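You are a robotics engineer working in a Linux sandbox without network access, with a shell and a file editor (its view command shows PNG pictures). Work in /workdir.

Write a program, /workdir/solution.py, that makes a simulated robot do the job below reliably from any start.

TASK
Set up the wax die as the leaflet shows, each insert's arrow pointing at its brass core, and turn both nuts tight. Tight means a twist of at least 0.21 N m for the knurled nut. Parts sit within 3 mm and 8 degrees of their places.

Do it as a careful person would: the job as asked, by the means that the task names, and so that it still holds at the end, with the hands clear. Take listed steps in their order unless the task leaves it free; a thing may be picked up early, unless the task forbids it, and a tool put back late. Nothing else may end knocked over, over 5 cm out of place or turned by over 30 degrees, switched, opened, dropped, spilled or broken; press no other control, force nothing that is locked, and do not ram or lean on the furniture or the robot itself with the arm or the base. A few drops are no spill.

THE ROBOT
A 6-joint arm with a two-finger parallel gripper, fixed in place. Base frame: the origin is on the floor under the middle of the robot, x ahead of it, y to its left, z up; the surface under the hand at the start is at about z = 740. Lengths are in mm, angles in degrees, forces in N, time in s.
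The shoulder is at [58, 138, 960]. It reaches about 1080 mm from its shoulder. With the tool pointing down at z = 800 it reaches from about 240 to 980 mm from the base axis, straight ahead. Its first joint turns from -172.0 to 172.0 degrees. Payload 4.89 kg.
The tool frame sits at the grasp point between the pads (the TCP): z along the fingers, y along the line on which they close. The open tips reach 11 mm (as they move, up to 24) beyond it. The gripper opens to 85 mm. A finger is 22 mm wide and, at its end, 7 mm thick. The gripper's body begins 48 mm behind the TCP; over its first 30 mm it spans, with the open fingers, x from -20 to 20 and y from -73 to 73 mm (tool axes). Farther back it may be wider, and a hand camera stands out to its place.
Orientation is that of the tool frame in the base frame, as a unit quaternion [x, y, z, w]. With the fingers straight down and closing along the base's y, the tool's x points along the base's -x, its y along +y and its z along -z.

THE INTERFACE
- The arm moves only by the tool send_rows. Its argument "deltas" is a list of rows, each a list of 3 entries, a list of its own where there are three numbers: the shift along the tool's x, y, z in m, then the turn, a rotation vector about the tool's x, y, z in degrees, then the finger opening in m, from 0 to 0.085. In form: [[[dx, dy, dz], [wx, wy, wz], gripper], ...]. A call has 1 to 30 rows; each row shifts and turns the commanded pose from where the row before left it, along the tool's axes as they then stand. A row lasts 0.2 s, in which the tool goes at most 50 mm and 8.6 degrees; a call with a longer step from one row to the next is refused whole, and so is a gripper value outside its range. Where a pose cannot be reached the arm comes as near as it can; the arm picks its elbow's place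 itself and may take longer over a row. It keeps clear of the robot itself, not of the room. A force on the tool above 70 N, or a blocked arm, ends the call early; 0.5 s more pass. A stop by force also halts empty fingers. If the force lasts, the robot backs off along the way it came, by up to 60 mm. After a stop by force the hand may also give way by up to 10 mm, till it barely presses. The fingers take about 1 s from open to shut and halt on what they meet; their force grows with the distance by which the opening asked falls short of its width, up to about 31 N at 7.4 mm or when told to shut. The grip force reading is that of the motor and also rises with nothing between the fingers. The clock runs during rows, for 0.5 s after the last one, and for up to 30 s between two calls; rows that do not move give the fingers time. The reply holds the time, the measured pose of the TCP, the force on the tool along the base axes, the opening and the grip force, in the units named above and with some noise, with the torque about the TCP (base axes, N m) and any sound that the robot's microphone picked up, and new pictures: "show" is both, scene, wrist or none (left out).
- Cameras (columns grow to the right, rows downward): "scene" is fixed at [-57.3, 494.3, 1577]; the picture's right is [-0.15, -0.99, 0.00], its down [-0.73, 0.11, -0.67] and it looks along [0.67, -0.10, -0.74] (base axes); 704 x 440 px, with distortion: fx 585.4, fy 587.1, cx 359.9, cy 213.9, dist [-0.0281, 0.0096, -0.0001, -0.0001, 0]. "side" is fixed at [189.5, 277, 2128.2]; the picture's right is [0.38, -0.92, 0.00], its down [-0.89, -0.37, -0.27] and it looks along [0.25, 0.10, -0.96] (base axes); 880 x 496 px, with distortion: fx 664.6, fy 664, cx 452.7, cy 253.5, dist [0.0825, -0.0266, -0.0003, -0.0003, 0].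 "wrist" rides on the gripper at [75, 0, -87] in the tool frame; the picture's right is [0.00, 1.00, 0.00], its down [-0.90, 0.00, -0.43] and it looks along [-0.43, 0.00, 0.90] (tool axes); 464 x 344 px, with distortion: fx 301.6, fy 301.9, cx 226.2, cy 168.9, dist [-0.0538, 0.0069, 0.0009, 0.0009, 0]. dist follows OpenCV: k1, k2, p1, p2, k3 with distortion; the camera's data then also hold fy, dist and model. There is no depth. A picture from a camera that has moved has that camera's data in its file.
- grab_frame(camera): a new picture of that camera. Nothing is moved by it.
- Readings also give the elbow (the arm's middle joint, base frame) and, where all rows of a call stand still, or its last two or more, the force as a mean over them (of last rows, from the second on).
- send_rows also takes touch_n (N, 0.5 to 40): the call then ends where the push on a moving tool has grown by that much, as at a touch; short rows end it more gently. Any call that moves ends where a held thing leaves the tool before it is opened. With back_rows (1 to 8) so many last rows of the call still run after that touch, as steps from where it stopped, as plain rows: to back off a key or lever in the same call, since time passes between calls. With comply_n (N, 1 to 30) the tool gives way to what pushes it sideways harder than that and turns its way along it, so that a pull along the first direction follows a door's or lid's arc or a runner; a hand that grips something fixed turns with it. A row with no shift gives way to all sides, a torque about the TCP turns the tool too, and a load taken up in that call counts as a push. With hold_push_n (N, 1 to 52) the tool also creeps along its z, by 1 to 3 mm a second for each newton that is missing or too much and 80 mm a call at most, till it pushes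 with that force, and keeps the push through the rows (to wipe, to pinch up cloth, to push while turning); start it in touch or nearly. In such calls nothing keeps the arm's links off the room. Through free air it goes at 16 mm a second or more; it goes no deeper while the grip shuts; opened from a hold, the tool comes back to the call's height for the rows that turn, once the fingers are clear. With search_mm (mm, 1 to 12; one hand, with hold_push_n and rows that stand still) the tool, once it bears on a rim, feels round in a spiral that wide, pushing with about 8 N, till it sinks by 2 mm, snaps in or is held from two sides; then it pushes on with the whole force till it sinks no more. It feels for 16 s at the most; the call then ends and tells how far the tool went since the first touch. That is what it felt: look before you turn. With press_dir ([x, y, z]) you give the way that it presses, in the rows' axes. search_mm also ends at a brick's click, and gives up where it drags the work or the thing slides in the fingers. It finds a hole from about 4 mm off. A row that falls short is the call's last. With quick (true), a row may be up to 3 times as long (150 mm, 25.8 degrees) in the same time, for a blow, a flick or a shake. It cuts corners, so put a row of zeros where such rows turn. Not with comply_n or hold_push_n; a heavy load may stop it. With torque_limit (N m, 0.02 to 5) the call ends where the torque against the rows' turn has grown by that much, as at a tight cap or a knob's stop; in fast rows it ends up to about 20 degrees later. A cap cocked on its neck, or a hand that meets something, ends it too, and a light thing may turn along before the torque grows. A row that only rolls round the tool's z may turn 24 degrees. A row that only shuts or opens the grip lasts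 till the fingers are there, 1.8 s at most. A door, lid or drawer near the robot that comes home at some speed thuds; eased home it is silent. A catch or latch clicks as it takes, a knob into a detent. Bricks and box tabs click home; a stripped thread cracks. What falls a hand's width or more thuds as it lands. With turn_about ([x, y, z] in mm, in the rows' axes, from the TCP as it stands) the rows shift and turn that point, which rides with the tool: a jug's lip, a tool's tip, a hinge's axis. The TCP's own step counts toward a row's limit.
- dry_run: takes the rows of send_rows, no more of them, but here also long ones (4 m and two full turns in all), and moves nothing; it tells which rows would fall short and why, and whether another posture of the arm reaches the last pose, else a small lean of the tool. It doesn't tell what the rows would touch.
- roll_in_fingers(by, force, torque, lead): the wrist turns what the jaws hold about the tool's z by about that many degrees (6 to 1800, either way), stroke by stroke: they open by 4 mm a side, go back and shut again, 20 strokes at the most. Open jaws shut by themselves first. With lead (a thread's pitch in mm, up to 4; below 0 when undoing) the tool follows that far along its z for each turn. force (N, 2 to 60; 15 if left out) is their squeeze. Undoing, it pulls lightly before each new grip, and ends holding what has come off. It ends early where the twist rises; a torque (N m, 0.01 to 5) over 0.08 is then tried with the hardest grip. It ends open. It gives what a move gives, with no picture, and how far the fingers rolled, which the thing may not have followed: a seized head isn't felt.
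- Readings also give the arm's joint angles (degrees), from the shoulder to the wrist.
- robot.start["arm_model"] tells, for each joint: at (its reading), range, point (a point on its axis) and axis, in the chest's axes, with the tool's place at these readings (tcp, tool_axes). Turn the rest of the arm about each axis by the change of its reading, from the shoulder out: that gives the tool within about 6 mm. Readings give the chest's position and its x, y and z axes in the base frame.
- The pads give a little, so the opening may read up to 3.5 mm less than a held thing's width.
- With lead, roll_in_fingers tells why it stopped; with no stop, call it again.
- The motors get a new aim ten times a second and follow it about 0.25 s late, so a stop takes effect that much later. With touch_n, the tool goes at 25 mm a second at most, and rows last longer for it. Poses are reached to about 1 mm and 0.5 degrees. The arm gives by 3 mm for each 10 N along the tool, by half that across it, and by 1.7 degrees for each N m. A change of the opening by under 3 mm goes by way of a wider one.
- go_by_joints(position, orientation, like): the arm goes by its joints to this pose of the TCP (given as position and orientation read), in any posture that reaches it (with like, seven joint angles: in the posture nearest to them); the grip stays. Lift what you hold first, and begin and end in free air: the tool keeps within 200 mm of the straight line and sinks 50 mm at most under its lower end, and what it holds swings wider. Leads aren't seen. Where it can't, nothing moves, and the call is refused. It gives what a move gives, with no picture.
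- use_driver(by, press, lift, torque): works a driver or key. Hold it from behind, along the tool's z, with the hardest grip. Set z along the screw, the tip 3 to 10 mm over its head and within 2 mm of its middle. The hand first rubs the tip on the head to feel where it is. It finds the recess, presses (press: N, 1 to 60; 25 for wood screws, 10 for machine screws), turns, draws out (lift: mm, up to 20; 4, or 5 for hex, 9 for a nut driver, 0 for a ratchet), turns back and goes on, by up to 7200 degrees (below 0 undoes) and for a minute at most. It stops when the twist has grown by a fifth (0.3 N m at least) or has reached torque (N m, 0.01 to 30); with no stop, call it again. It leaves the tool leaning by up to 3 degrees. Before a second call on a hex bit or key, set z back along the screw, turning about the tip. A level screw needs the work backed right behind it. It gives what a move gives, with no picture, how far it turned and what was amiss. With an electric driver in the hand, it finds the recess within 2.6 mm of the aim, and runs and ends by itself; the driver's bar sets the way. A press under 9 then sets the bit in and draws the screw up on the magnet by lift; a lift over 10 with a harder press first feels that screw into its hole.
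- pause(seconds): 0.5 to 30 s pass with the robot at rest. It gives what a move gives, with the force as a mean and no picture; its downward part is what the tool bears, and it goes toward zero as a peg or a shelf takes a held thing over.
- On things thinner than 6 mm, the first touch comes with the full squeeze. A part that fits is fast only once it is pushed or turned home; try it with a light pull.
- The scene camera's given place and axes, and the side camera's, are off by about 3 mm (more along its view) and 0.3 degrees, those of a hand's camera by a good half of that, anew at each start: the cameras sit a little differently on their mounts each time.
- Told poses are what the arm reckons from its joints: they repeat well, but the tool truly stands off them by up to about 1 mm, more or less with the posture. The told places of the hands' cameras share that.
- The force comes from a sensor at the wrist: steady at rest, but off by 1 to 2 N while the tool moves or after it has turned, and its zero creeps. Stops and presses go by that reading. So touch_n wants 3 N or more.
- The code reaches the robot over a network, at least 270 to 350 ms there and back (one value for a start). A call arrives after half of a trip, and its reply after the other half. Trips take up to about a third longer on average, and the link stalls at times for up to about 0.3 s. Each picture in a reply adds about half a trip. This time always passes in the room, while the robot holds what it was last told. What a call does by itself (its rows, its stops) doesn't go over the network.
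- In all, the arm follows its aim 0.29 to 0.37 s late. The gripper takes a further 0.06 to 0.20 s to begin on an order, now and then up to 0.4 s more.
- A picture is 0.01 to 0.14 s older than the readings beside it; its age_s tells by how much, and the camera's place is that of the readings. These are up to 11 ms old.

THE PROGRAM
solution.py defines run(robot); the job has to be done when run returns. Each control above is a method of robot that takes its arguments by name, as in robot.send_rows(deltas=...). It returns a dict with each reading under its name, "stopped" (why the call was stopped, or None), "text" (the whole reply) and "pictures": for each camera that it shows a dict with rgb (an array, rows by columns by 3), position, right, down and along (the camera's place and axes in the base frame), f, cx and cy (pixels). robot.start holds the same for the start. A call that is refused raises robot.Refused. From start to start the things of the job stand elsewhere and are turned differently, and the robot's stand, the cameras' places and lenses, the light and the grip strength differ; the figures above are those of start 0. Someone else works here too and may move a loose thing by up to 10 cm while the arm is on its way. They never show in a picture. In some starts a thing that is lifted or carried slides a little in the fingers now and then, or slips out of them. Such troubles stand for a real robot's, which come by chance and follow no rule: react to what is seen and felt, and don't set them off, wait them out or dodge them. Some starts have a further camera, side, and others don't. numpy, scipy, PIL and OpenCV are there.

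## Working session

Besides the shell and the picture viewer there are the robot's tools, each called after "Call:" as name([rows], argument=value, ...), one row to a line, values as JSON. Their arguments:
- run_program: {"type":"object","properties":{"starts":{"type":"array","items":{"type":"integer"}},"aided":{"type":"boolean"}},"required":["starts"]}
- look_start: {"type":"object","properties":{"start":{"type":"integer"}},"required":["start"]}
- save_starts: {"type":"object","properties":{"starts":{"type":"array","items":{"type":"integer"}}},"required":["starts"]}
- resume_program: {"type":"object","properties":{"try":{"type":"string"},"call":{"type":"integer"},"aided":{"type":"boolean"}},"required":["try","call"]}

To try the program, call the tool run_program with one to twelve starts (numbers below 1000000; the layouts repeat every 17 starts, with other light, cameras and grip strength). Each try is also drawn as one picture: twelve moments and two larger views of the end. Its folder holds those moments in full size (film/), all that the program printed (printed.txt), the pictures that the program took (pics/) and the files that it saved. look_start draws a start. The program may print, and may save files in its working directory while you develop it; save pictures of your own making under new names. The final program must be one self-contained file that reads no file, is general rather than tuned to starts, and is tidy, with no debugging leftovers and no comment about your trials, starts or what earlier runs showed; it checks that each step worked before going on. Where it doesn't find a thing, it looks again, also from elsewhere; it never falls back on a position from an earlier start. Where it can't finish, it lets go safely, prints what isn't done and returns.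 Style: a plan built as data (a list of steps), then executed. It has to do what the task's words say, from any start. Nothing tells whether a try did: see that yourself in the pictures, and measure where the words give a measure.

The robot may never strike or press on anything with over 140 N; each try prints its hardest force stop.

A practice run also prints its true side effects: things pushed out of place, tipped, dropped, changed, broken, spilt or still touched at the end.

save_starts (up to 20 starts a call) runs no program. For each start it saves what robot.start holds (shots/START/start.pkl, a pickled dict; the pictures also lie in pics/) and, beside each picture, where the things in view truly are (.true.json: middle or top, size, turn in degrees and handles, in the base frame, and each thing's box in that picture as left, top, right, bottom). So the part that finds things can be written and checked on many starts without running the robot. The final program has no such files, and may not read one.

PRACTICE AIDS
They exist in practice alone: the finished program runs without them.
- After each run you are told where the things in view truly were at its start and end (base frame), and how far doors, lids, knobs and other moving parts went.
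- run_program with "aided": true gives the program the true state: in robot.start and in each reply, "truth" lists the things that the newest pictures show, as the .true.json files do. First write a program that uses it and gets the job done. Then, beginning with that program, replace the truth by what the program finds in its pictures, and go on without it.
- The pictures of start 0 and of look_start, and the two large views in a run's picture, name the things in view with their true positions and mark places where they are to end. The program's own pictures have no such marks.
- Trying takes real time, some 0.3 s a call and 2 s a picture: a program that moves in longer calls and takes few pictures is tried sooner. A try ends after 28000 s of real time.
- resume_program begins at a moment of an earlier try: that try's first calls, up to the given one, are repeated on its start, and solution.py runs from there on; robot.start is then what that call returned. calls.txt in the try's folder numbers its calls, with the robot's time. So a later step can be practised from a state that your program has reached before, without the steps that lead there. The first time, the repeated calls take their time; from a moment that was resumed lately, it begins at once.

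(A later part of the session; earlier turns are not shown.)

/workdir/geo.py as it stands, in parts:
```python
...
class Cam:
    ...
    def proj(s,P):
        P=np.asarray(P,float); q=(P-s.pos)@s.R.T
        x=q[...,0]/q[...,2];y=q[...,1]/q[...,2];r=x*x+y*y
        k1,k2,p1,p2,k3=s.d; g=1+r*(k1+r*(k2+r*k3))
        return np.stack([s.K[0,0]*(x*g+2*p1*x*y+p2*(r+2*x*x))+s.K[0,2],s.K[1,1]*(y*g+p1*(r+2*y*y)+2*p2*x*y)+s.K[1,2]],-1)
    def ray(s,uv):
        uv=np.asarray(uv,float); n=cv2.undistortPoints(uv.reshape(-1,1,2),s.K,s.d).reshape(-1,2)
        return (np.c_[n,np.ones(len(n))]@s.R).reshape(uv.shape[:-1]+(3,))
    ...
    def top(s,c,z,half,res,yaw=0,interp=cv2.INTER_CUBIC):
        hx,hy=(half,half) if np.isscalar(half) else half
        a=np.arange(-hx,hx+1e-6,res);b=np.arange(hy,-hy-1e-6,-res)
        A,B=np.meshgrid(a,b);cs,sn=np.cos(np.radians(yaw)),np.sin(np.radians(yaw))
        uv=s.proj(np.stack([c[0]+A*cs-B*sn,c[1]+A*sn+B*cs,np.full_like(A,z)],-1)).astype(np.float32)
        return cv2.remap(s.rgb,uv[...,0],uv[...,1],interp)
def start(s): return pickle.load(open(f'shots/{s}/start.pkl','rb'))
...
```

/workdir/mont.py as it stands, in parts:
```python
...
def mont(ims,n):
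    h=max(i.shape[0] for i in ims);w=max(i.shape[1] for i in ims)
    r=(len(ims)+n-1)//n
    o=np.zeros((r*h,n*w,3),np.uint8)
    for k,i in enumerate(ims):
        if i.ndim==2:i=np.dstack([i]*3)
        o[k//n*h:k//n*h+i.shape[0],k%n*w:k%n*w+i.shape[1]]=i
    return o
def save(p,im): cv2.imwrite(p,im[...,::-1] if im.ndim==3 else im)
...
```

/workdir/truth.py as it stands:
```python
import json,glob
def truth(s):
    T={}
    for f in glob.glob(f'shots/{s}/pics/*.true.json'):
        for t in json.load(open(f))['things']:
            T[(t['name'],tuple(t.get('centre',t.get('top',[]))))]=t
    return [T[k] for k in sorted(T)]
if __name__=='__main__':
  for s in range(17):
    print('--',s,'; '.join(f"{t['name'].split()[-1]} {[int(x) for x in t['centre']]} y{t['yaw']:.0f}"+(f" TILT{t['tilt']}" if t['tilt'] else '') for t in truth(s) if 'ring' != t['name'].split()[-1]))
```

View /workdir/v/a.png

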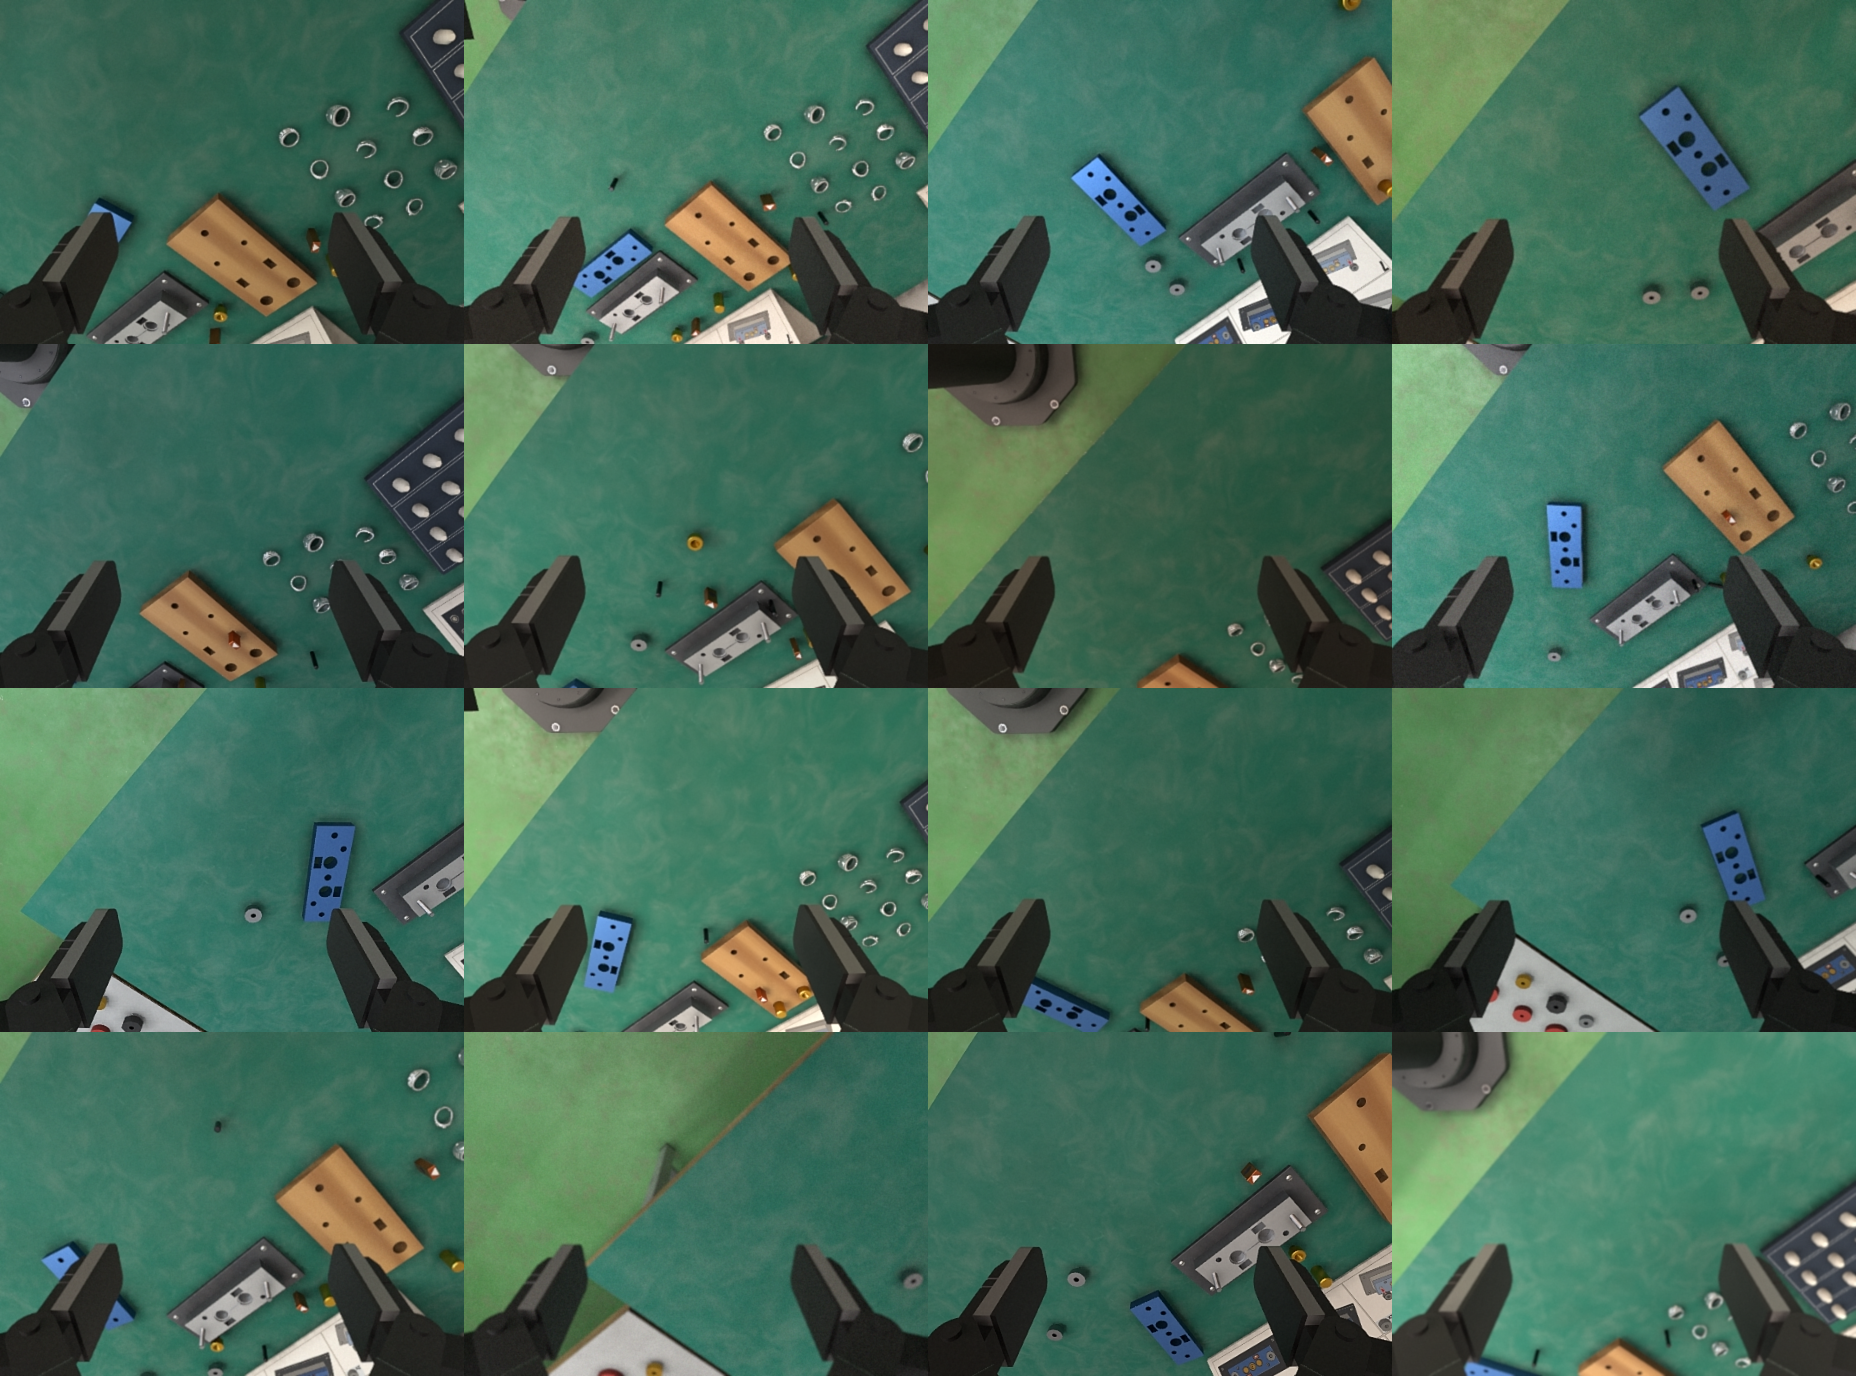

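```bash
cd /workdir; cat > t1.py <<'E'
from geo import *; from mont import *
L=pickle.load(open('runs/003_start0/ex0.pkl','rb'))
C=[Cam(l['pictures']['wrist']) for l in L]
def tri(obs):
    A=np.zeros((3,3));b=np.zeros(3)
    for i,uv in obs:
        d=C[i].ray(np.array(uv));d/=np.linalg.norm(d);M=np.eye(3)-np.outer(d,d);A+=M;b+=M@C[i].pos
    return np.linalg.solve(A,b).round(1)
f=lambda x,y:(((x%626)+.5)/1.35-.5,((y%464)+.5)/1.35-.5)
print('dowel holes',tri([(5,f(230.5,202)),(6,f(819,188)),(7,f(1522,318))]),tri([(5,f(379,248)),(6,f(1040.5,257)),(7,f(1598,117.5))]))
print('stud tops',tri([(6,f(742,264)),(7,f(1556,408))]),tri([(6,f(1127,263)),(7,f(1554,64))]))
print('screw',tri([(5,f(155,161)),(6,f(711,130)),(7,f(1494,366))]))
def grid(im,half,res):
    im=im.copy()
    for a in range(-half[0]//10*10,half[0]+1,10):
        for b in range(-half[1]//10*10,half[1]+1,10):
            cv2.circle(im,(int(round((a+half[0])/res)),int(round((half[1]-b)/res))),2 if a%50==0 and b%50==0 else 1,(255,0,0),-1)
    return im
h=(120,60)
import sys
p=(tri([(5,f(230.5,202)),(6,f(819,188)),(7,f(1522,318))])+tri([(5,f(379,248)),(6,f(1040.5,257)),(7,f(1598,117.5))]))/2
save('v/a.png',mont([grid(C[6].top(p,768,h,.3,-45),h,.3),grid(C[6].top(p,748,h,.3,-45),h,.3),grid(C[8].top((461,334),756,h,.3,-34),h,.3),grid(C[12].top((481,559),758,h,.3,45),h,.3)],2))
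E
python3 t1.py
```

```text
dowel holes [640.1 347.6 771.1] [596.3 437.3 771.7]
stud tops [667.2 344.  805. ] [570.2 440.6 805.2]
screw [662.2 296.9 749.7]
```

View /workdir/v/a.png

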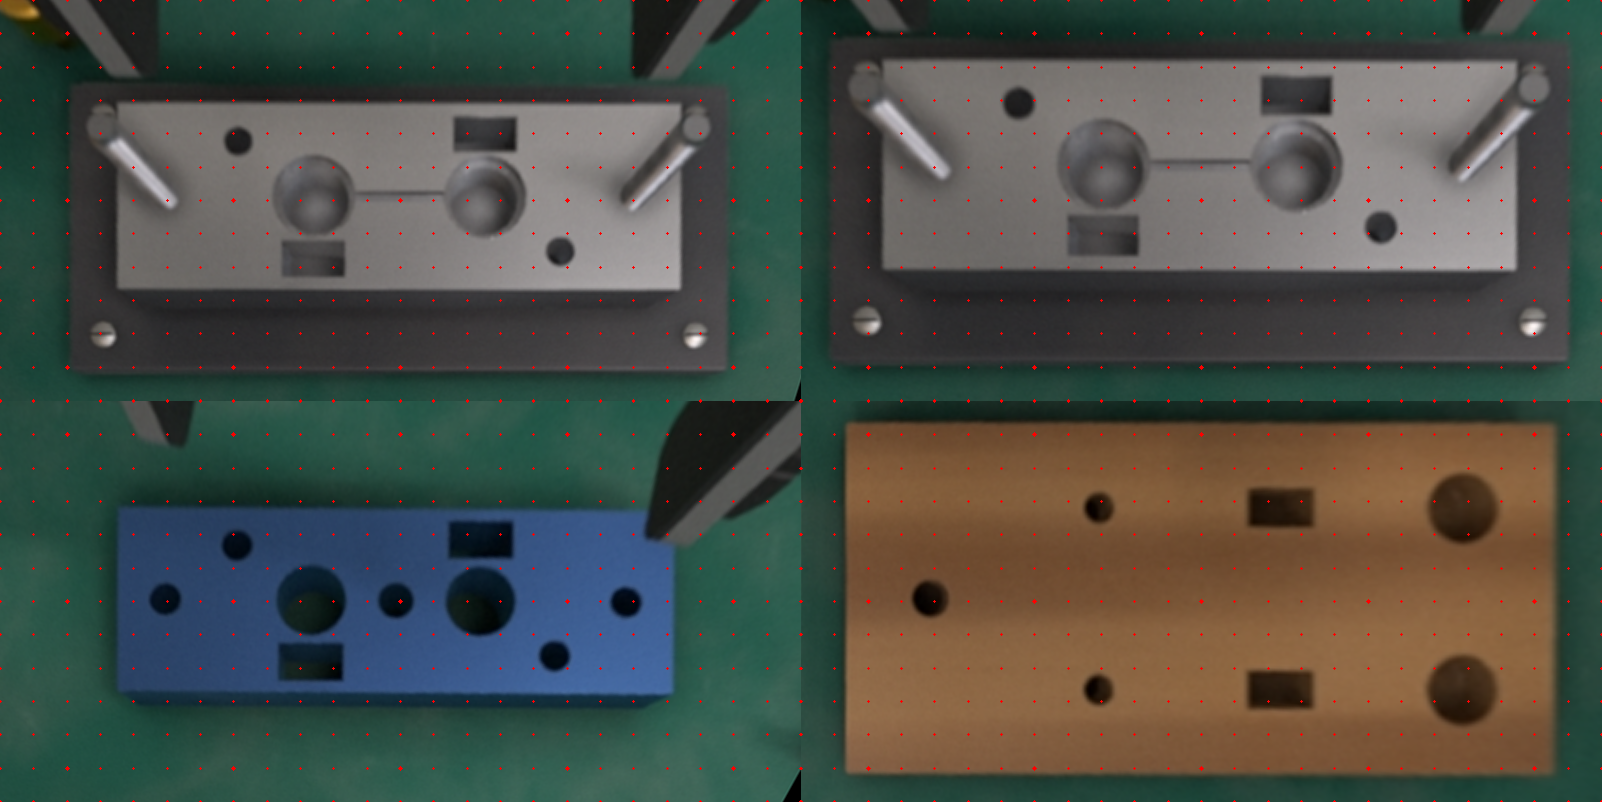

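```bash
cd /workdir; cat > t2.py <<'E'
from geo import *; from mont import *
import glob,time
def ramp(x,a,b): return np.clip((x-a)/(b-a),0,1)
def feats(rgb):
    l=np.log(cv2.GaussianBlur(rgb.astype(np.float32),(0,0),0.8)+6)
    u=l[...,0]-l[...,1]; v=l[...,2]-l[...,1]; g=l[...,1]
    mat=ramp(u,-.2,-.35)*ramp(v,.15,.05)*ramp(v-u,-.1,.0)
    ref=np.median(g[mat>.5])
    grey=ramp(np.hypot(u,v),.3,.2)
    return dict(mat=mat,grey=grey,light=grey*ramp(g-ref,-.15,.1),dark=grey*ramp(g-ref,.1,-.15),white=grey*ramp(g-ref,.3,.5),wood=ramp(u,.1,.2)*ramp(v,-.25,-.4))
G=4.
xs=np.arange(100,1250,G);ys=np.arange(-300,1050,G);X,Y=np.meshgrid(xs,ys)
def flat(c,m,z):
    uv=c.proj(np.dstack([X,Y,X*0+z])).astype(np.float32); return cv2.remap(m.astype(np.float32),uv[...,0],uv[...,1],cv2.INTER_LINEAR)
def kern(yaw,L,W,hole=(0,0),off=0):
    n=int((np.hypot(L,W)/2+abs(off))/G)+1; a=np.arange(-n,n+1)*G; A,B=np.meshgrid(a,a); c,s=np.cos(np.radians(yaw)),np.sin(np.radians(yaw))
    p=abs(A*c+B*s);q=abs(-A*s+B*c-off)
    k=((p<L/2)&(q<W/2)&~((p<hole[0]/2)&(q<hole[1]/2))).astype(np.float32); return k/k.sum()
def best(terms,yaws,mask=1):
    out=[]
    for yaw in yaws:
        s=mask
        for m,*a in terms: s=s*cv2.filter2D(m,-1,kern(yaw,*a),borderType=cv2.BORDER_CONSTANT)
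        out.append(s)
    out=np.array(out);k,i,j=np.unravel_index(out.argmax(),out.shape)
    second=(out.max(0)*(np.hypot(X-xs[j],Y-ys[i])>120)).max()
    return xs[j],ys[i],yaws[k],round(float(out.max()),2),round(float(second),2)
res={}
for s in list(range(0,34)):
  for k in ['scene']:
    c=Cam(start(s)['pictures'][k]);f=feats(c.rgb);t=time.time()
    d=best([(flat(c,f['light'],770),160,50),(flat(c,f['dark'],748),216,92,(160,50)),(flat(c,f['mat'],744),280,160,(240,120))],range(-90,90,5))
    b=best([(flat(c,f['wood'],758),210,104),(1-flat(c,f['wood'],758),240,134,(210,104))],range(0,180,5))
    l=best([(flat(c,f['white'],740),420,16,(0,0),8),(flat(c,f['mat'],740),420,16,(0,0),-8)],range(d[2]-16,d[2]+17,2),np.hypot(X-d[0],Y-d[1])<330)
    n=np.array([-np.sin(np.radians(l[2])),np.cos(np.radians(l[2]))])
    print(s,*[tuple(float(x) for x in q) for q in (d,b,l)],round(float(n@(np.array(l[:2])-d[:2]))));res[s]=(d,b,l)
pickle.dump(res,open('coarse.pkl','wb'))
E
python3 t2.py
```

```text
0 (620.0, 392.0, -45.0, 0.59, 0.15) (480.0, 560.0, 45.0, 0.89, 0.34) (748.0, 520.0, -45.0, 0.71, 0.59) 181
1 (620.0, 324.0, -45.0, 0.43, 0.15) (492.0, 476.0, 45.0, 0.63, 0.34) (744.0, 432.0, -45.0, 0.7, 0.55) 164
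2 (728.0, 360.0, -45.0, 0.65, 0.13) (588.0, 524.0, 45.0, 0.8, 0.33) (888.0, 392.0, -43.0, 0.81, 0.6) 133
3 (736.0, 420.0, -45.0, 0.52, 0.11) (564.0, 552.0, 45.0, 0.83, 0.36) (876.0, 512.0, -43.0, 0.75, 0.58) 163
4 (692.0, 460.0, -45.0, 0.59, 0.12) (500.0, 580.0, 40.0, 0.82, 0.31) (804.0, 584.0, -45.0, 0.78, 0.6) 167
5 (612.0, 476.0, -45.0, 0.58, 0.09) (476.0, 632.0, 45.0, 0.74, 0.33) (728.0, 596.0, -47.0, 0.7, 0.54) 167
6 (756.0, 396.0, -45.0, 0.65, 0.12) (596.0, 556.0, 45.0, 0.77, 0.33) (900.0, 468.0, -43.0, 0.8, 0.62) 151
7 (624.0, 396.0, -45.0, 0.65, 0.12) (396.0, 516.0, 45.0, 0.77, 0.32) (764.0, 500.0, -45.0, 0.81, 0.62) 173
8 (760.0, 316.0, -45.0, 0.64, 0.25) (620.0, 488.0, 50.0, 0.83, 0.33) (792.0, 528.0, -45.0, 0.76, 0.59) 173
9 (720.0, 356.0, -45.0, 0.62, 0.13) (580.0, 524.0, 45.0, 0.91, 0.35) (804.0, 504.0, -47.0, 0.75, 0.57) 162
10 (796.0, 352.0, -45.0, 0.57, 0.13) (652.0, 520.0, 45.0, 0.81, 0.32) (936.0, 448.0, -49.0, 0.7, 0.54) 169
11 (652.0, 356.0, -45.0, 0.58, 0.14) (472.0, 488.0, 45.0, 0.88, 0.34) (804.0, 392.0, -45.0, 0.74, 0.59) 133
12 (616.0, 396.0, -45.0, 0.67, 0.12) (480.0, 560.0, 45.0, 0.85, 0.34) (736.0, 504.0, -43.0, 0.74, 0.58) 161
13 (720.0, 424.0, -45.0, 0.66, 0.11) (584.0, 584.0, 45.0, 0.83, 0.31) (828.0, 560.0, -45.0, 0.7, 0.58) 173
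14 (560.0, 396.0, -45.0, 0.53, 0.17) (416.0, 564.0, 45.0, 0.82, 0.31) (696.0, 508.0, -47.0, 0.72, 0.58) 176
15 (760.0, 464.0, -45.0, 0.67, 0.13) (604.0, 624.0, 45.0, 0.84, 0.33) (956.0, 476.0, -41.0, 0.81, 0.62) 138
16 (756.0, 320.0, -45.0, 0.59, 0.13) (620.0, 492.0, 45.0, 0.73, 0.32) (872.0, 444.0, -47.0, 0.65, 0.54) 169
17 (616.0, 396.0, -45.0, 0.61, 0.11) (476.0, 556.0, 45.0, 0.8, 0.33) (728.0, 532.0, -47.0, 0.71, 0.56) 175
18 (612.0, 328.0, -45.0, 0.37, 0.14) (484.0, 476.0, 45.0, 0.62, 0.35) (744.0, 432.0, -45.0, 0.51, 0.48) 167
19 (728.0, 348.0, -45.0, 0.62, 0.15) (584.0, 516.0, 45.0, 0.81, 0.32) (892.0, 376.0, -43.0, 0.77, 0.6) 132
20 (732.0, 424.0, -45.0, 0.5, 0.15) (564.0, 556.0, 45.0, 0.74, 0.34) (884.0, 508.0, -43.0, 0.77, 0.59) 165
21 (688.0, 468.0, -45.0, 0.63, 0.1) (496.0, 588.0, 40.0, 0.8, 0.31) (804.0, 588.0, -45.0, 0.78, 0.6) 167
22 (616.0, 452.0, -45.0, 0.52, 0.14) (484.0, 604.0, 45.0, 0.69, 0.31) (728.0, 576.0, -47.0, 0.73, 0.55) 166
23 (752.0, 396.0, -45.0, 0.6, 0.14) (596.0, 556.0, 45.0, 0.71, 0.33) (896.0, 468.0, -43.0, 0.7, 0.56) 151
24 (620.0, 388.0, -45.0, 0.65, 0.12) (392.0, 508.0, 45.0, 0.83, 0.33) (760.0, 492.0, -45.0, 0.83, 0.62) 173
25 (760.0, 324.0, -45.0, 0.63, 0.21) (620.0, 496.0, 50.0, 0.78, 0.31) (792.0, 536.0, -45.0, 0.73, 0.59) 173
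26 (724.0, 360.0, -45.0, 0.7, 0.14) (588.0, 520.0, 45.0, 0.79, 0.32) (796.0, 520.0, -47.0, 0.75, 0.58) 162
27 (800.0, 356.0, -45.0, 0.63, 0.12) (660.0, 516.0, 45.0, 0.8, 0.33) (928.0, 464.0, -47.0, 0.73, 0.56) 167
28 (656.0, 356.0, -45.0, 0.51, 0.16) (472.0, 488.0, 45.0, 0.82, 0.33) (808.0, 388.0, -45.0, 0.74, 0.6) 130
29 (616.0, 384.0, -45.0, 0.64, 0.12) (484.0, 540.0, 45.0, 0.86, 0.32) (736.0, 492.0, -43.0, 0.81, 0.61) 161
30 (720.0, 428.0, -45.0, 0.67, 0.12) (584.0, 588.0, 45.0, 0.81, 0.33) (828.0, 564.0, -45.0, 0.78, 0.61) 173
31 (544.0, 396.0, -45.0, 0.53, 0.12) (412.0, 548.0, 45.0, 0.68, 0.32) (664.0, 520.0, -45.0, 0.68, 0.55) 173
32 (760.0, 464.0, -45.0, 0.68, 0.11) (600.0, 624.0, 45.0, 0.85, 0.34) (952.0, 480.0, -41.0, 0.78, 0.6) 138
33 (756.0, 320.0, -45.0, 0.69, 0.15) (620.0, 500.0, 45.0, 0.92, 0.35) (880.0, 432.0, -47.0, 0.77, 0.59) 167
```

```bash
mkdir -p /workdir/src; cd /workdir; cat > src/10_geometry.py <<'E'


# ---------------------------------------------------------------- geometry

EX, EY, EZ = np.eye(3)
FINGERS_DOWN = np.diag([-1.0, 1.0, -1.0])


def unit(v):
    return v / np.maximum(np.linalg.norm(v, axis=-1, keepdims=True), 1e-9)


def ramp(x, zero, one):
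    return np.clip((x - zero) / (one - zero), 0, 1)


def wrap(degrees):
    return (degrees + 180) % 360 - 180


def bearing(v):
    return np.degrees(np.arctan2(v[1], v[0]))


def angle(a, b):
    return np.degrees(np.arccos(np.clip(unit(a) @ unit(b), -1, 1)))


def turn(rotvec):
    """Rotation matrix of a rotation vector in degrees."""
    return cv2.Rodrigues(np.radians(np.asarray(rotvec, float)))[0]


def rotvec_of(matrix):
    return Rotation.from_matrix(matrix).as_rotvec(degrees=True)


def swing(a, b):
    """Rotation vector of the shortest turn from direction a to direction b."""
    return unit(np.cross(a, b)) * angle(a, b)


def pose_of(position=(0, 0, 0), rotation=np.eye(3)):
    pose = np.eye(4)
    pose[:3, :3], pose[:3, 3] = rotation, position
    return pose


def apply(pose, points):
    return np.asarray(points, float) @ pose[:3, :3].T + pose[:3, 3]


def local(pose, points):
    return (np.asarray(points, float) - pose[:3, 3]) @ pose[:3, :3]


def shifted(pose, shift):
    return pose_of(pose[:3, 3] + shift, pose[:3, :3])


def nudged(pose, change):
    """The pose shifted by change[:3] and turned by change[3:], along its own axes."""
    return pose @ pose_of(change[:3], turn(change[3:]))


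def apart(a, b):
    """Level distance between two poses."""
    return np.linalg.norm(a[:2, 3] - b[:2, 3])


def hand_rotation(yaw, lean=np.zeros(3)):
    """Fingers down with the hand camera facing `yaw`, then leant by a level rotation vector."""
    return turn(lean) @ turn(yaw * EZ) @ FINGERS_DOWN


def yaw_and_lean(rotation):
    lean = swing(-EZ, rotation[:, 2])
    return bearing(-(turn(-lean) @ rotation)[:, 0]), lean


class Solid:
    """A box, or a cylinder along its own z."""

    def __init__(self, size, middle=(0, 0, 0), is_round=False, frame=np.eye(4)):
        self.size = np.array(size, float)
        self.is_round = is_round
        self.pose = frame @ pose_of(middle)

    def at(self, frame):
        return Solid(self.size, is_round=self.is_round, frame=frame @ self.pose)

    def distance(self, points):
        """Signed distance of points from the surface."""
        p = np.abs(local(self.pose, points))
        if self.is_round:
            p = np.stack([np.hypot(p[..., 0], p[..., 1]), p[..., 2]], -1)
        q = p - self.size[-p.shape[-1]:] / 2
        return np.linalg.norm(np.maximum(q, 0), axis=-1) + np.minimum(q.max(-1), 0)

    def corners(self):
        if self.is_round:
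            a = np.linspace(0, 2 * np.pi, 24, endpoint=False)
            rim = np.c_[np.cos(a), np.sin(a)]
        else:
            rim = np.array([[1, 1], [-1, 1], [-1, -1], [1, -1]])
        return apply(self.pose, [(x, y, z) * self.size / 2 for z in (-1, 1) for x, y in rim])

    def skin(self, spacing):
        """Points that cover the faces of the box."""
        axes = [np.linspace(-1, 1, int(np.ceil(s / spacing)) + 1) for s in self.size]
        grid = np.stack(np.meshgrid(*axes), -1).reshape(-1, 3)
        return apply(self.pose, grid[np.abs(grid).max(1) == 1] * self.size / 2)


def clearance(points, solids, enough=40.0):
    """Least distance from the points to the solids, counted up to `enough`."""
    middle = points.mean(0)
    radius = np.linalg.norm(points - middle, axis=1).max()
    near = [s for s in solids if s.distance(middle) < radius + enough]
    return min([enough] + [s.distance(points).min() for s in near])
E
cat > src/00_head.py <<'E'
"""Sets up the wax die: cores, inserts, dowels, upper half, bush, and both nuts turned tight.

Lengths are in mm and angles in degrees. A pose is a 4 x 4 matrix in the base frame.
"""
from dataclasses import dataclass, field
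from functools import cached_property, lru_cache
from itertools import product

import cv2
import numpy as np
from numpy.linalg import inv
from scipy.optimize import least_squares
from scipy.spatial.transform import Rotation

BENCH_Z = 740.0


class Trouble(Exception):
    """A step did not work out."""
E
cat > exp_collect.py <<'E'

import pickle,time
def tip_reach(w): return min(24.0, 11+np.sqrt(57.15**2-(w/2-4.9)**2)-43)
@lru_cache(None)
def hand_points(w):
    e=tip_reach(w); S=[]
    for s in(-1,1):
        S+=[Solid((22,7,14),(0,s*(w/2+3.5),e-7)).skin(4),Solid((22,14,26),(0,s*(w/2+7),e-25)).skin(5),Solid((40,32,30),(0,s*(w/2+16),e-53)).skin(7)]
    S+=[Solid((40,146,30),(0,0,-63)).skin(10),Solid((84,130,60),(0,0,-108)).skin(15),Solid((100,100,170),(0,0,-220)).skin(25),Solid((65,50,50),(72,0,-100)).skin(12)]
    return np.vstack(S)
class Arm:
    def __init__(s,robot):
        s.robot=robot; s.reading=robot.start; s.opening=85.; s.model={k:np.array(v,float) for k,v in robot.start['arm_model'].items()}
        s.chest=pose_of(robot.start['chest position'],np.array(robot.start['chest axes']).T)
        s.home=pose_of(s.model['tcp'],Rotation.from_matrix(s.model['tool_axes'].T).as_matrix())
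    @property
    def pose(s): return pose_of(s.reading['position'],Rotation.from_quat(s.reading['orientation']).as_matrix())
    def joints_for(s,pose):
        m=s.model; goal=inv(s.chest)@pose
        q=np.zeros(len(m['at'])); q[0]=wrap(bearing(goal[:3,3]-m['point'][0])-bearing(m['tcp']-m['point'][0]))
        q[-1]=q[0]-wrap(yaw_and_lean(goal[:3,:3])[0]-yaw_and_lean(s.home[:3,:3])[0])
        for _ in range(30):
            T=np.eye(4); ax=[];pt=[]
            for a,p,d in zip(m['axis'],m['point'],q):
                ax.append(T[:3,:3]@a);pt.append(apply(T,p)); R=turn(a*d); T=T@pose_of(p-R@p,R)
            T=T@s.home; ax=np.array(ax)
            e=np.r_[(goal[:3,3]-T[:3,3])/300,np.radians(rotvec_of(goal[:3,:3]@T[:3,:3].T))]
            if np.abs(e).max()<1e-3:
                mid=m['range'].mean(1); return mid+wrap(m['at']+q-mid)
            J=np.c_[np.cross(ax,T[:3,3]-pt)/300,ax].T
            d=np.degrees(J.T@np.linalg.solve(J@J.T+1e-3*np.eye(6),e)); q+=d/max(1,np.abs(d).max()/20)
    def reaches(s,pose):
        q=s.joints_for(pose)
        if q is None: return False
        lo,hi=s.model['range'].T; mg=np.array([8,8,-1,16,8,8,10])
        return bool(np.all((q>lo+mg)&(q<hi-mg)) and 25<q[5]<155)
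    def yaw(s,pose):
        y,l=yaw_and_lean(pose[:3,:3]); b=bearing(pose[:3,3])-9; return b+wrap(y-b),l
    def go(s,*goals,still=2,**kw):
        rows=[];cur=s.pose
        for g in goals:
            (y0,l0),(y1,l1)=s.yaw(cur),s.yaw(g);p0=cur[:3,3];p1=g[:3,3]
            n=int(max(np.linalg.norm(p1-p0)/45,(abs(y1-y0)+np.linalg.norm(l1-l0))/8))+1
            for t in np.arange(1,n+1)/n:
                nx=pose_of(p0+t*(p1-p0),hand_rotation(y0+t*(y1-y0),l0+t*(l1-l0)));d=inv(cur)@nx;cur=nx
                rows.append([(d[:3,3]/1000).tolist(),rotvec_of(d[:3,:3]).tolist(),s.opening/1000])
        rows+=[[[0,0,0],[0,0,0],s.opening/1000]]*still
        for i in range(0,len(rows),30):
            s.reading=s.robot.send_rows(deltas=rows[i:i+30],**(kw if i+30>=len(rows) else {}))
            if s.reading['stopped']: print('STOP',s.reading['stopped']);break
        e=s.pose[:3,3]-cur[:3,3]
        if np.linalg.norm(e)>1.5: print('err',e.round(1),s.reading['joint angles'])
        return s.reading
COARSE=%COARSE%
def run(robot):
    arm=Arm(robot); T=robot.start['truth']; t0=time.time()
    h=[t for t in T if t['name']=='upper die half'][0]['centre']
    d,b,l,_=min(COARSE,key=lambda c:np.hypot(c[3][0]-h[0],c[3][1]-h[1]))
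    die=pose_of((d[0],d[1],770),turn(d[2]*EZ)); lf=pose_of((l[0],l[1],740),turn(l[2]*EZ)@turn(-27*EX))
    obst=[Solid((460,60,300),(0,30,150),frame=lf),Solid((3000,3000,100),(0,0,730)),Solid((164,54,34),(0,0,17),frame=die)]
    out=dict(start=robot.start,die=die,survey=[],calib=[],parts=[])
    def look(t,dist,yaw,pitch,mg=20):
        rad=unit(np.array([t[0]-60,t[1],0]))
        for dy,ex,dd in sorted(product((0,-20,20,-40,40),(0,8,16,24,32,40,50),(0,20,40)),key=lambda c:abs(c[0])*.5+c[1]+c[2]*.3):
            R=turn(np.cross(rad,EZ)*ex)@turn((yaw+dy)*EZ)@turn(-pitch*EY)@FINGERS_DOWN
            P=pose_of(np.array(t)-R@(np.array([-0.43,0,0.903])*(dist+dd)+[75,0,-87]),R)
            if clearance(apply(P,hand_points(85)),obst)>mg and arm.reaches(P):
                a=arm.pose; z=max(850,min(a[2,3],P[2,3]))
                way=[shifted(q,(z-q[2,3])*EZ) for q in (a,P) if q[2,3]<z-1]
                return arm.go(*way,P,show='wrist')
        print('no view',t)
    f=d[2]+90
    for u,v in [(400,-190),(130,-190),(-140,-190),(-410,-190),(-410,60),(-140,60),(130,60),(400,60)]:
        out['survey'].append(look(apply(die,(u,v,-30)),360,f,-12))
    for dy,z in [(0,930),(90,930),(90,850),(0,850),(-90,850),(-170,850),(-90,930)]:
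        out['calib'].append(arm.go(pose_of((d[0],d[1],z),hand_rotation(f+dy)),show='wrist'))
    for t in sorted([t for t in T if t['name'].split()[-1] in('core','dowel','insert','nut','bush','half')],key=lambda t:-t['centre'][1]):
        c=np.array(t['centre'])+[3,-4,5]; dist=200 if 'half' in t['name'] else 170
        out['parts'].append((t,[look(c,dist,f+dy,p) for dy,p in [(-45,0),(0,-15),(45,0)]]))
    pickle.dump(out,open('data.pkl','wb')); print('real',time.time()-t0)
E
python3 - <<'E'
import pickle
from truth import *
r=pickle.load(open('coarse.pkl','rb'))
C=[[[float(x) for x in q[:3]] for q in r[s]]+[[t['centre'] for t in truth(s) if 'half' in t['name']][0]] for s in range(17)]
open('solution.py','w').write(open('src/00_head.py').read()+open('src/10_geometry.py').read()+open('exp_collect.py').read().replace('%COARSE%',repr(C)))
E
```

```text
(no output)
```

Call:
run_program(starts=[7,8], aided=true)

```text
start 7: the program ran to its end; ended at 164 s after 45 calls; force stops 0; side effects: none; picture: runs/005_start7/film.png
truly, at the start (base frame, mm): ring core middle [559.0, 537.0, 757.0], turned 63.0 degrees; guide dowel middle [579.0, 524.0, 744.0], turned -17.0 degrees; head insert middle [558.0, 615.0, 756.0], turned -152.0 degrees; ring core middle [597.0, 591.0, 757.0], turned 127.0 degrees; guide dowel middle [562.0, 478.0, 764.0], turned 18.0 degrees; head insert middle [425.0, 515.0, 762.0], turned 44.0 degrees; upper die half middle [491.0, 249.0, 748.0], turned -3.0 degrees; nozzle bush middle [518.0, 687.0, 752.0], turned 44.0 degrees; knurled nut middle [760.0, 203.0, 748.0], turned -86.0 degrees; knurled nut middle [916.0, 292.0, 748.0], turned 39.0 degrees; parts block middle [389.0, 518.0, 749.0], turned -46.0 degrees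; cast ribbed ring middle [292.0, 608.0, 744.0], turned -132.0 degrees; cast signet ring middle [335.0, 651.0, 743.0], turned 14.0 degrees; cast oval ring middle [263.0, 664.0, 746.0], turned -86.0 degrees
truly, at the end (base frame, mm): ring core middle [559.0, 537.0, 757.0], turned 63.0 degrees; guide dowel middle [579.0, 524.0, 744.0], turned -17.0 degrees; head insert middle [558.0, 615.0, 756.0], turned -152.0 degrees; ring core middle [597.0, 591.0, 757.0], turned 127.0 degrees; guide dowel middle [562.0, 478.0, 764.0], turned 18.0 degrees; head insert middle [425.0, 515.0, 762.0], turned 44.0 degrees; upper die half middle [491.0, 249.0, 748.0], turned -3.0 degrees; nozzle bush middle [518.0, 687.0, 752.0], turned 44.0 degrees; knurled nut middle [760.0, 203.0, 748.0], turned -86.0 degrees; knurled nut middle [916.0, 292.0, 748.0], turned 39.0 degrees; leaflet middle [828.0, 560.0, 873.0], turned -45.0 degrees; spindle collar middle [1043.0, -88.0, 745.0], turned -45.0 degrees; spindle knob middle [979.0, -145.0, 750.0], turned -45.0 degrees; brass thumb nut middle [919.0, -205.0, 747.0], turned -45.0 degrees
err [-0.6 -0.5 -1.5] [24.0, 30.4, 0.0, 83.1, 113.7, 90.4, -21.3]
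err [0.7 0.  2.6] [10.0, 73.2, 0.0, 19.6, 92.8, 90.1, 10.0]
real 103.80688524246216

start 8: the program ran to its end; ended at 156 s after 45 calls; force stops 0; side effects: none; picture: runs/005_start8/film.png
truly, at the start (base frame, mm): ring core middle [595.0, 628.0, 757.0], turned -47.0 degrees; guide dowel middle [746.0, 400.0, 764.0], turned -25.0 degrees; head insert middle [527.0, 401.0, 756.0], turned -160.0 degrees; ring core middle [690.0, 540.0, 763.0], turned -42.0 degrees; guide dowel middle [756.0, 435.0, 756.0], turned 65.0 degrees; head insert middle [655.0, 500.0, 762.0], turned 48.0 degrees; upper die half middle [773.0, 130.0, 748.0], turned 0.0 degrees; nozzle bush middle [665.0, 400.0, 749.0], turned 9.0 degrees; knurled nut middle [843.0, 20.0, 748.0], turned -115.0 degrees; knurled nut middle [947.0, 193.0, 748.0], turned 119.0 degrees
truly, at the end (base frame, mm): ring core middle [547.0, 568.0, 757.0], turned -52.0 degrees; guide dowel middle [746.0, 400.0, 764.0], turned -25.0 degrees; head insert middle [527.0, 401.0, 756.0], turned -160.0 degrees; ring core middle [690.0, 540.0, 763.0], turned -42.0 degrees; guide dowel middle [756.0, 435.0, 756.0], turned 65.0 degrees; head insert middle [655.0, 500.0, 762.0], turned 48.0 degrees; upper die half middle [773.0, 130.0, 748.0], turned 0.0 degrees; nozzle bush middle [665.0, 400.0, 749.0], turned 9.0 degrees; knurled nut middle [843.0, 20.0, 748.0], turned -115.0 degrees; knurled nut middle [947.0, 193.0, 748.0], turned 119.0 degrees; spindle knob middle [1121.0, -215.0, 750.0], turned -45.0 degrees; brass thumb nut middle [1061.0, -275.0, 747.0], turned -45.0 degrees; spindle collar middle [1184.0, -159.0, 745.0], turned -45.0 degrees; small counterweight middle [1160.0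, -293.0, 746.0], turned -45.0 degrees
err [ 1.2 -1.  -0.4] [14.1, 41.2, 0.0, 64.8, 106.0, 90.0, -120.8]
real 97.25215125083923
```

```bash
cd /workdir; ls runs; df -h . | tail -1
```

```text
002_start1
003_start0
005_start7
005_start8
/dev/vda        252G  1.6G   80G   2% /
```

```bash
cd /workdir; python3 -c "
from geo import *; from mont import *
ims=[]
for s in [7,8]:
  D=pickle.load(open(f'runs/005_start{s}/data.pkl','rb'))
  for t,V in D['parts']:
    if t['name'].split()[-1] not in ('dowel','bush'): continue
    for r in V:
      c=Cam(r['pictures']['wrist']);u=c.proj(t['centre'])
      ims.append(cv2.resize(cv2.getRectSubPix(c.rgb,(90,90),tuple(u)),None,fx=3,fy=3,interpolation=cv2.INTER_CUBIC))
save('v/a.png',(255*(mont(ims,6)/255.)**.75).astype(np.uint8))
"
```

```text
(no output)
```

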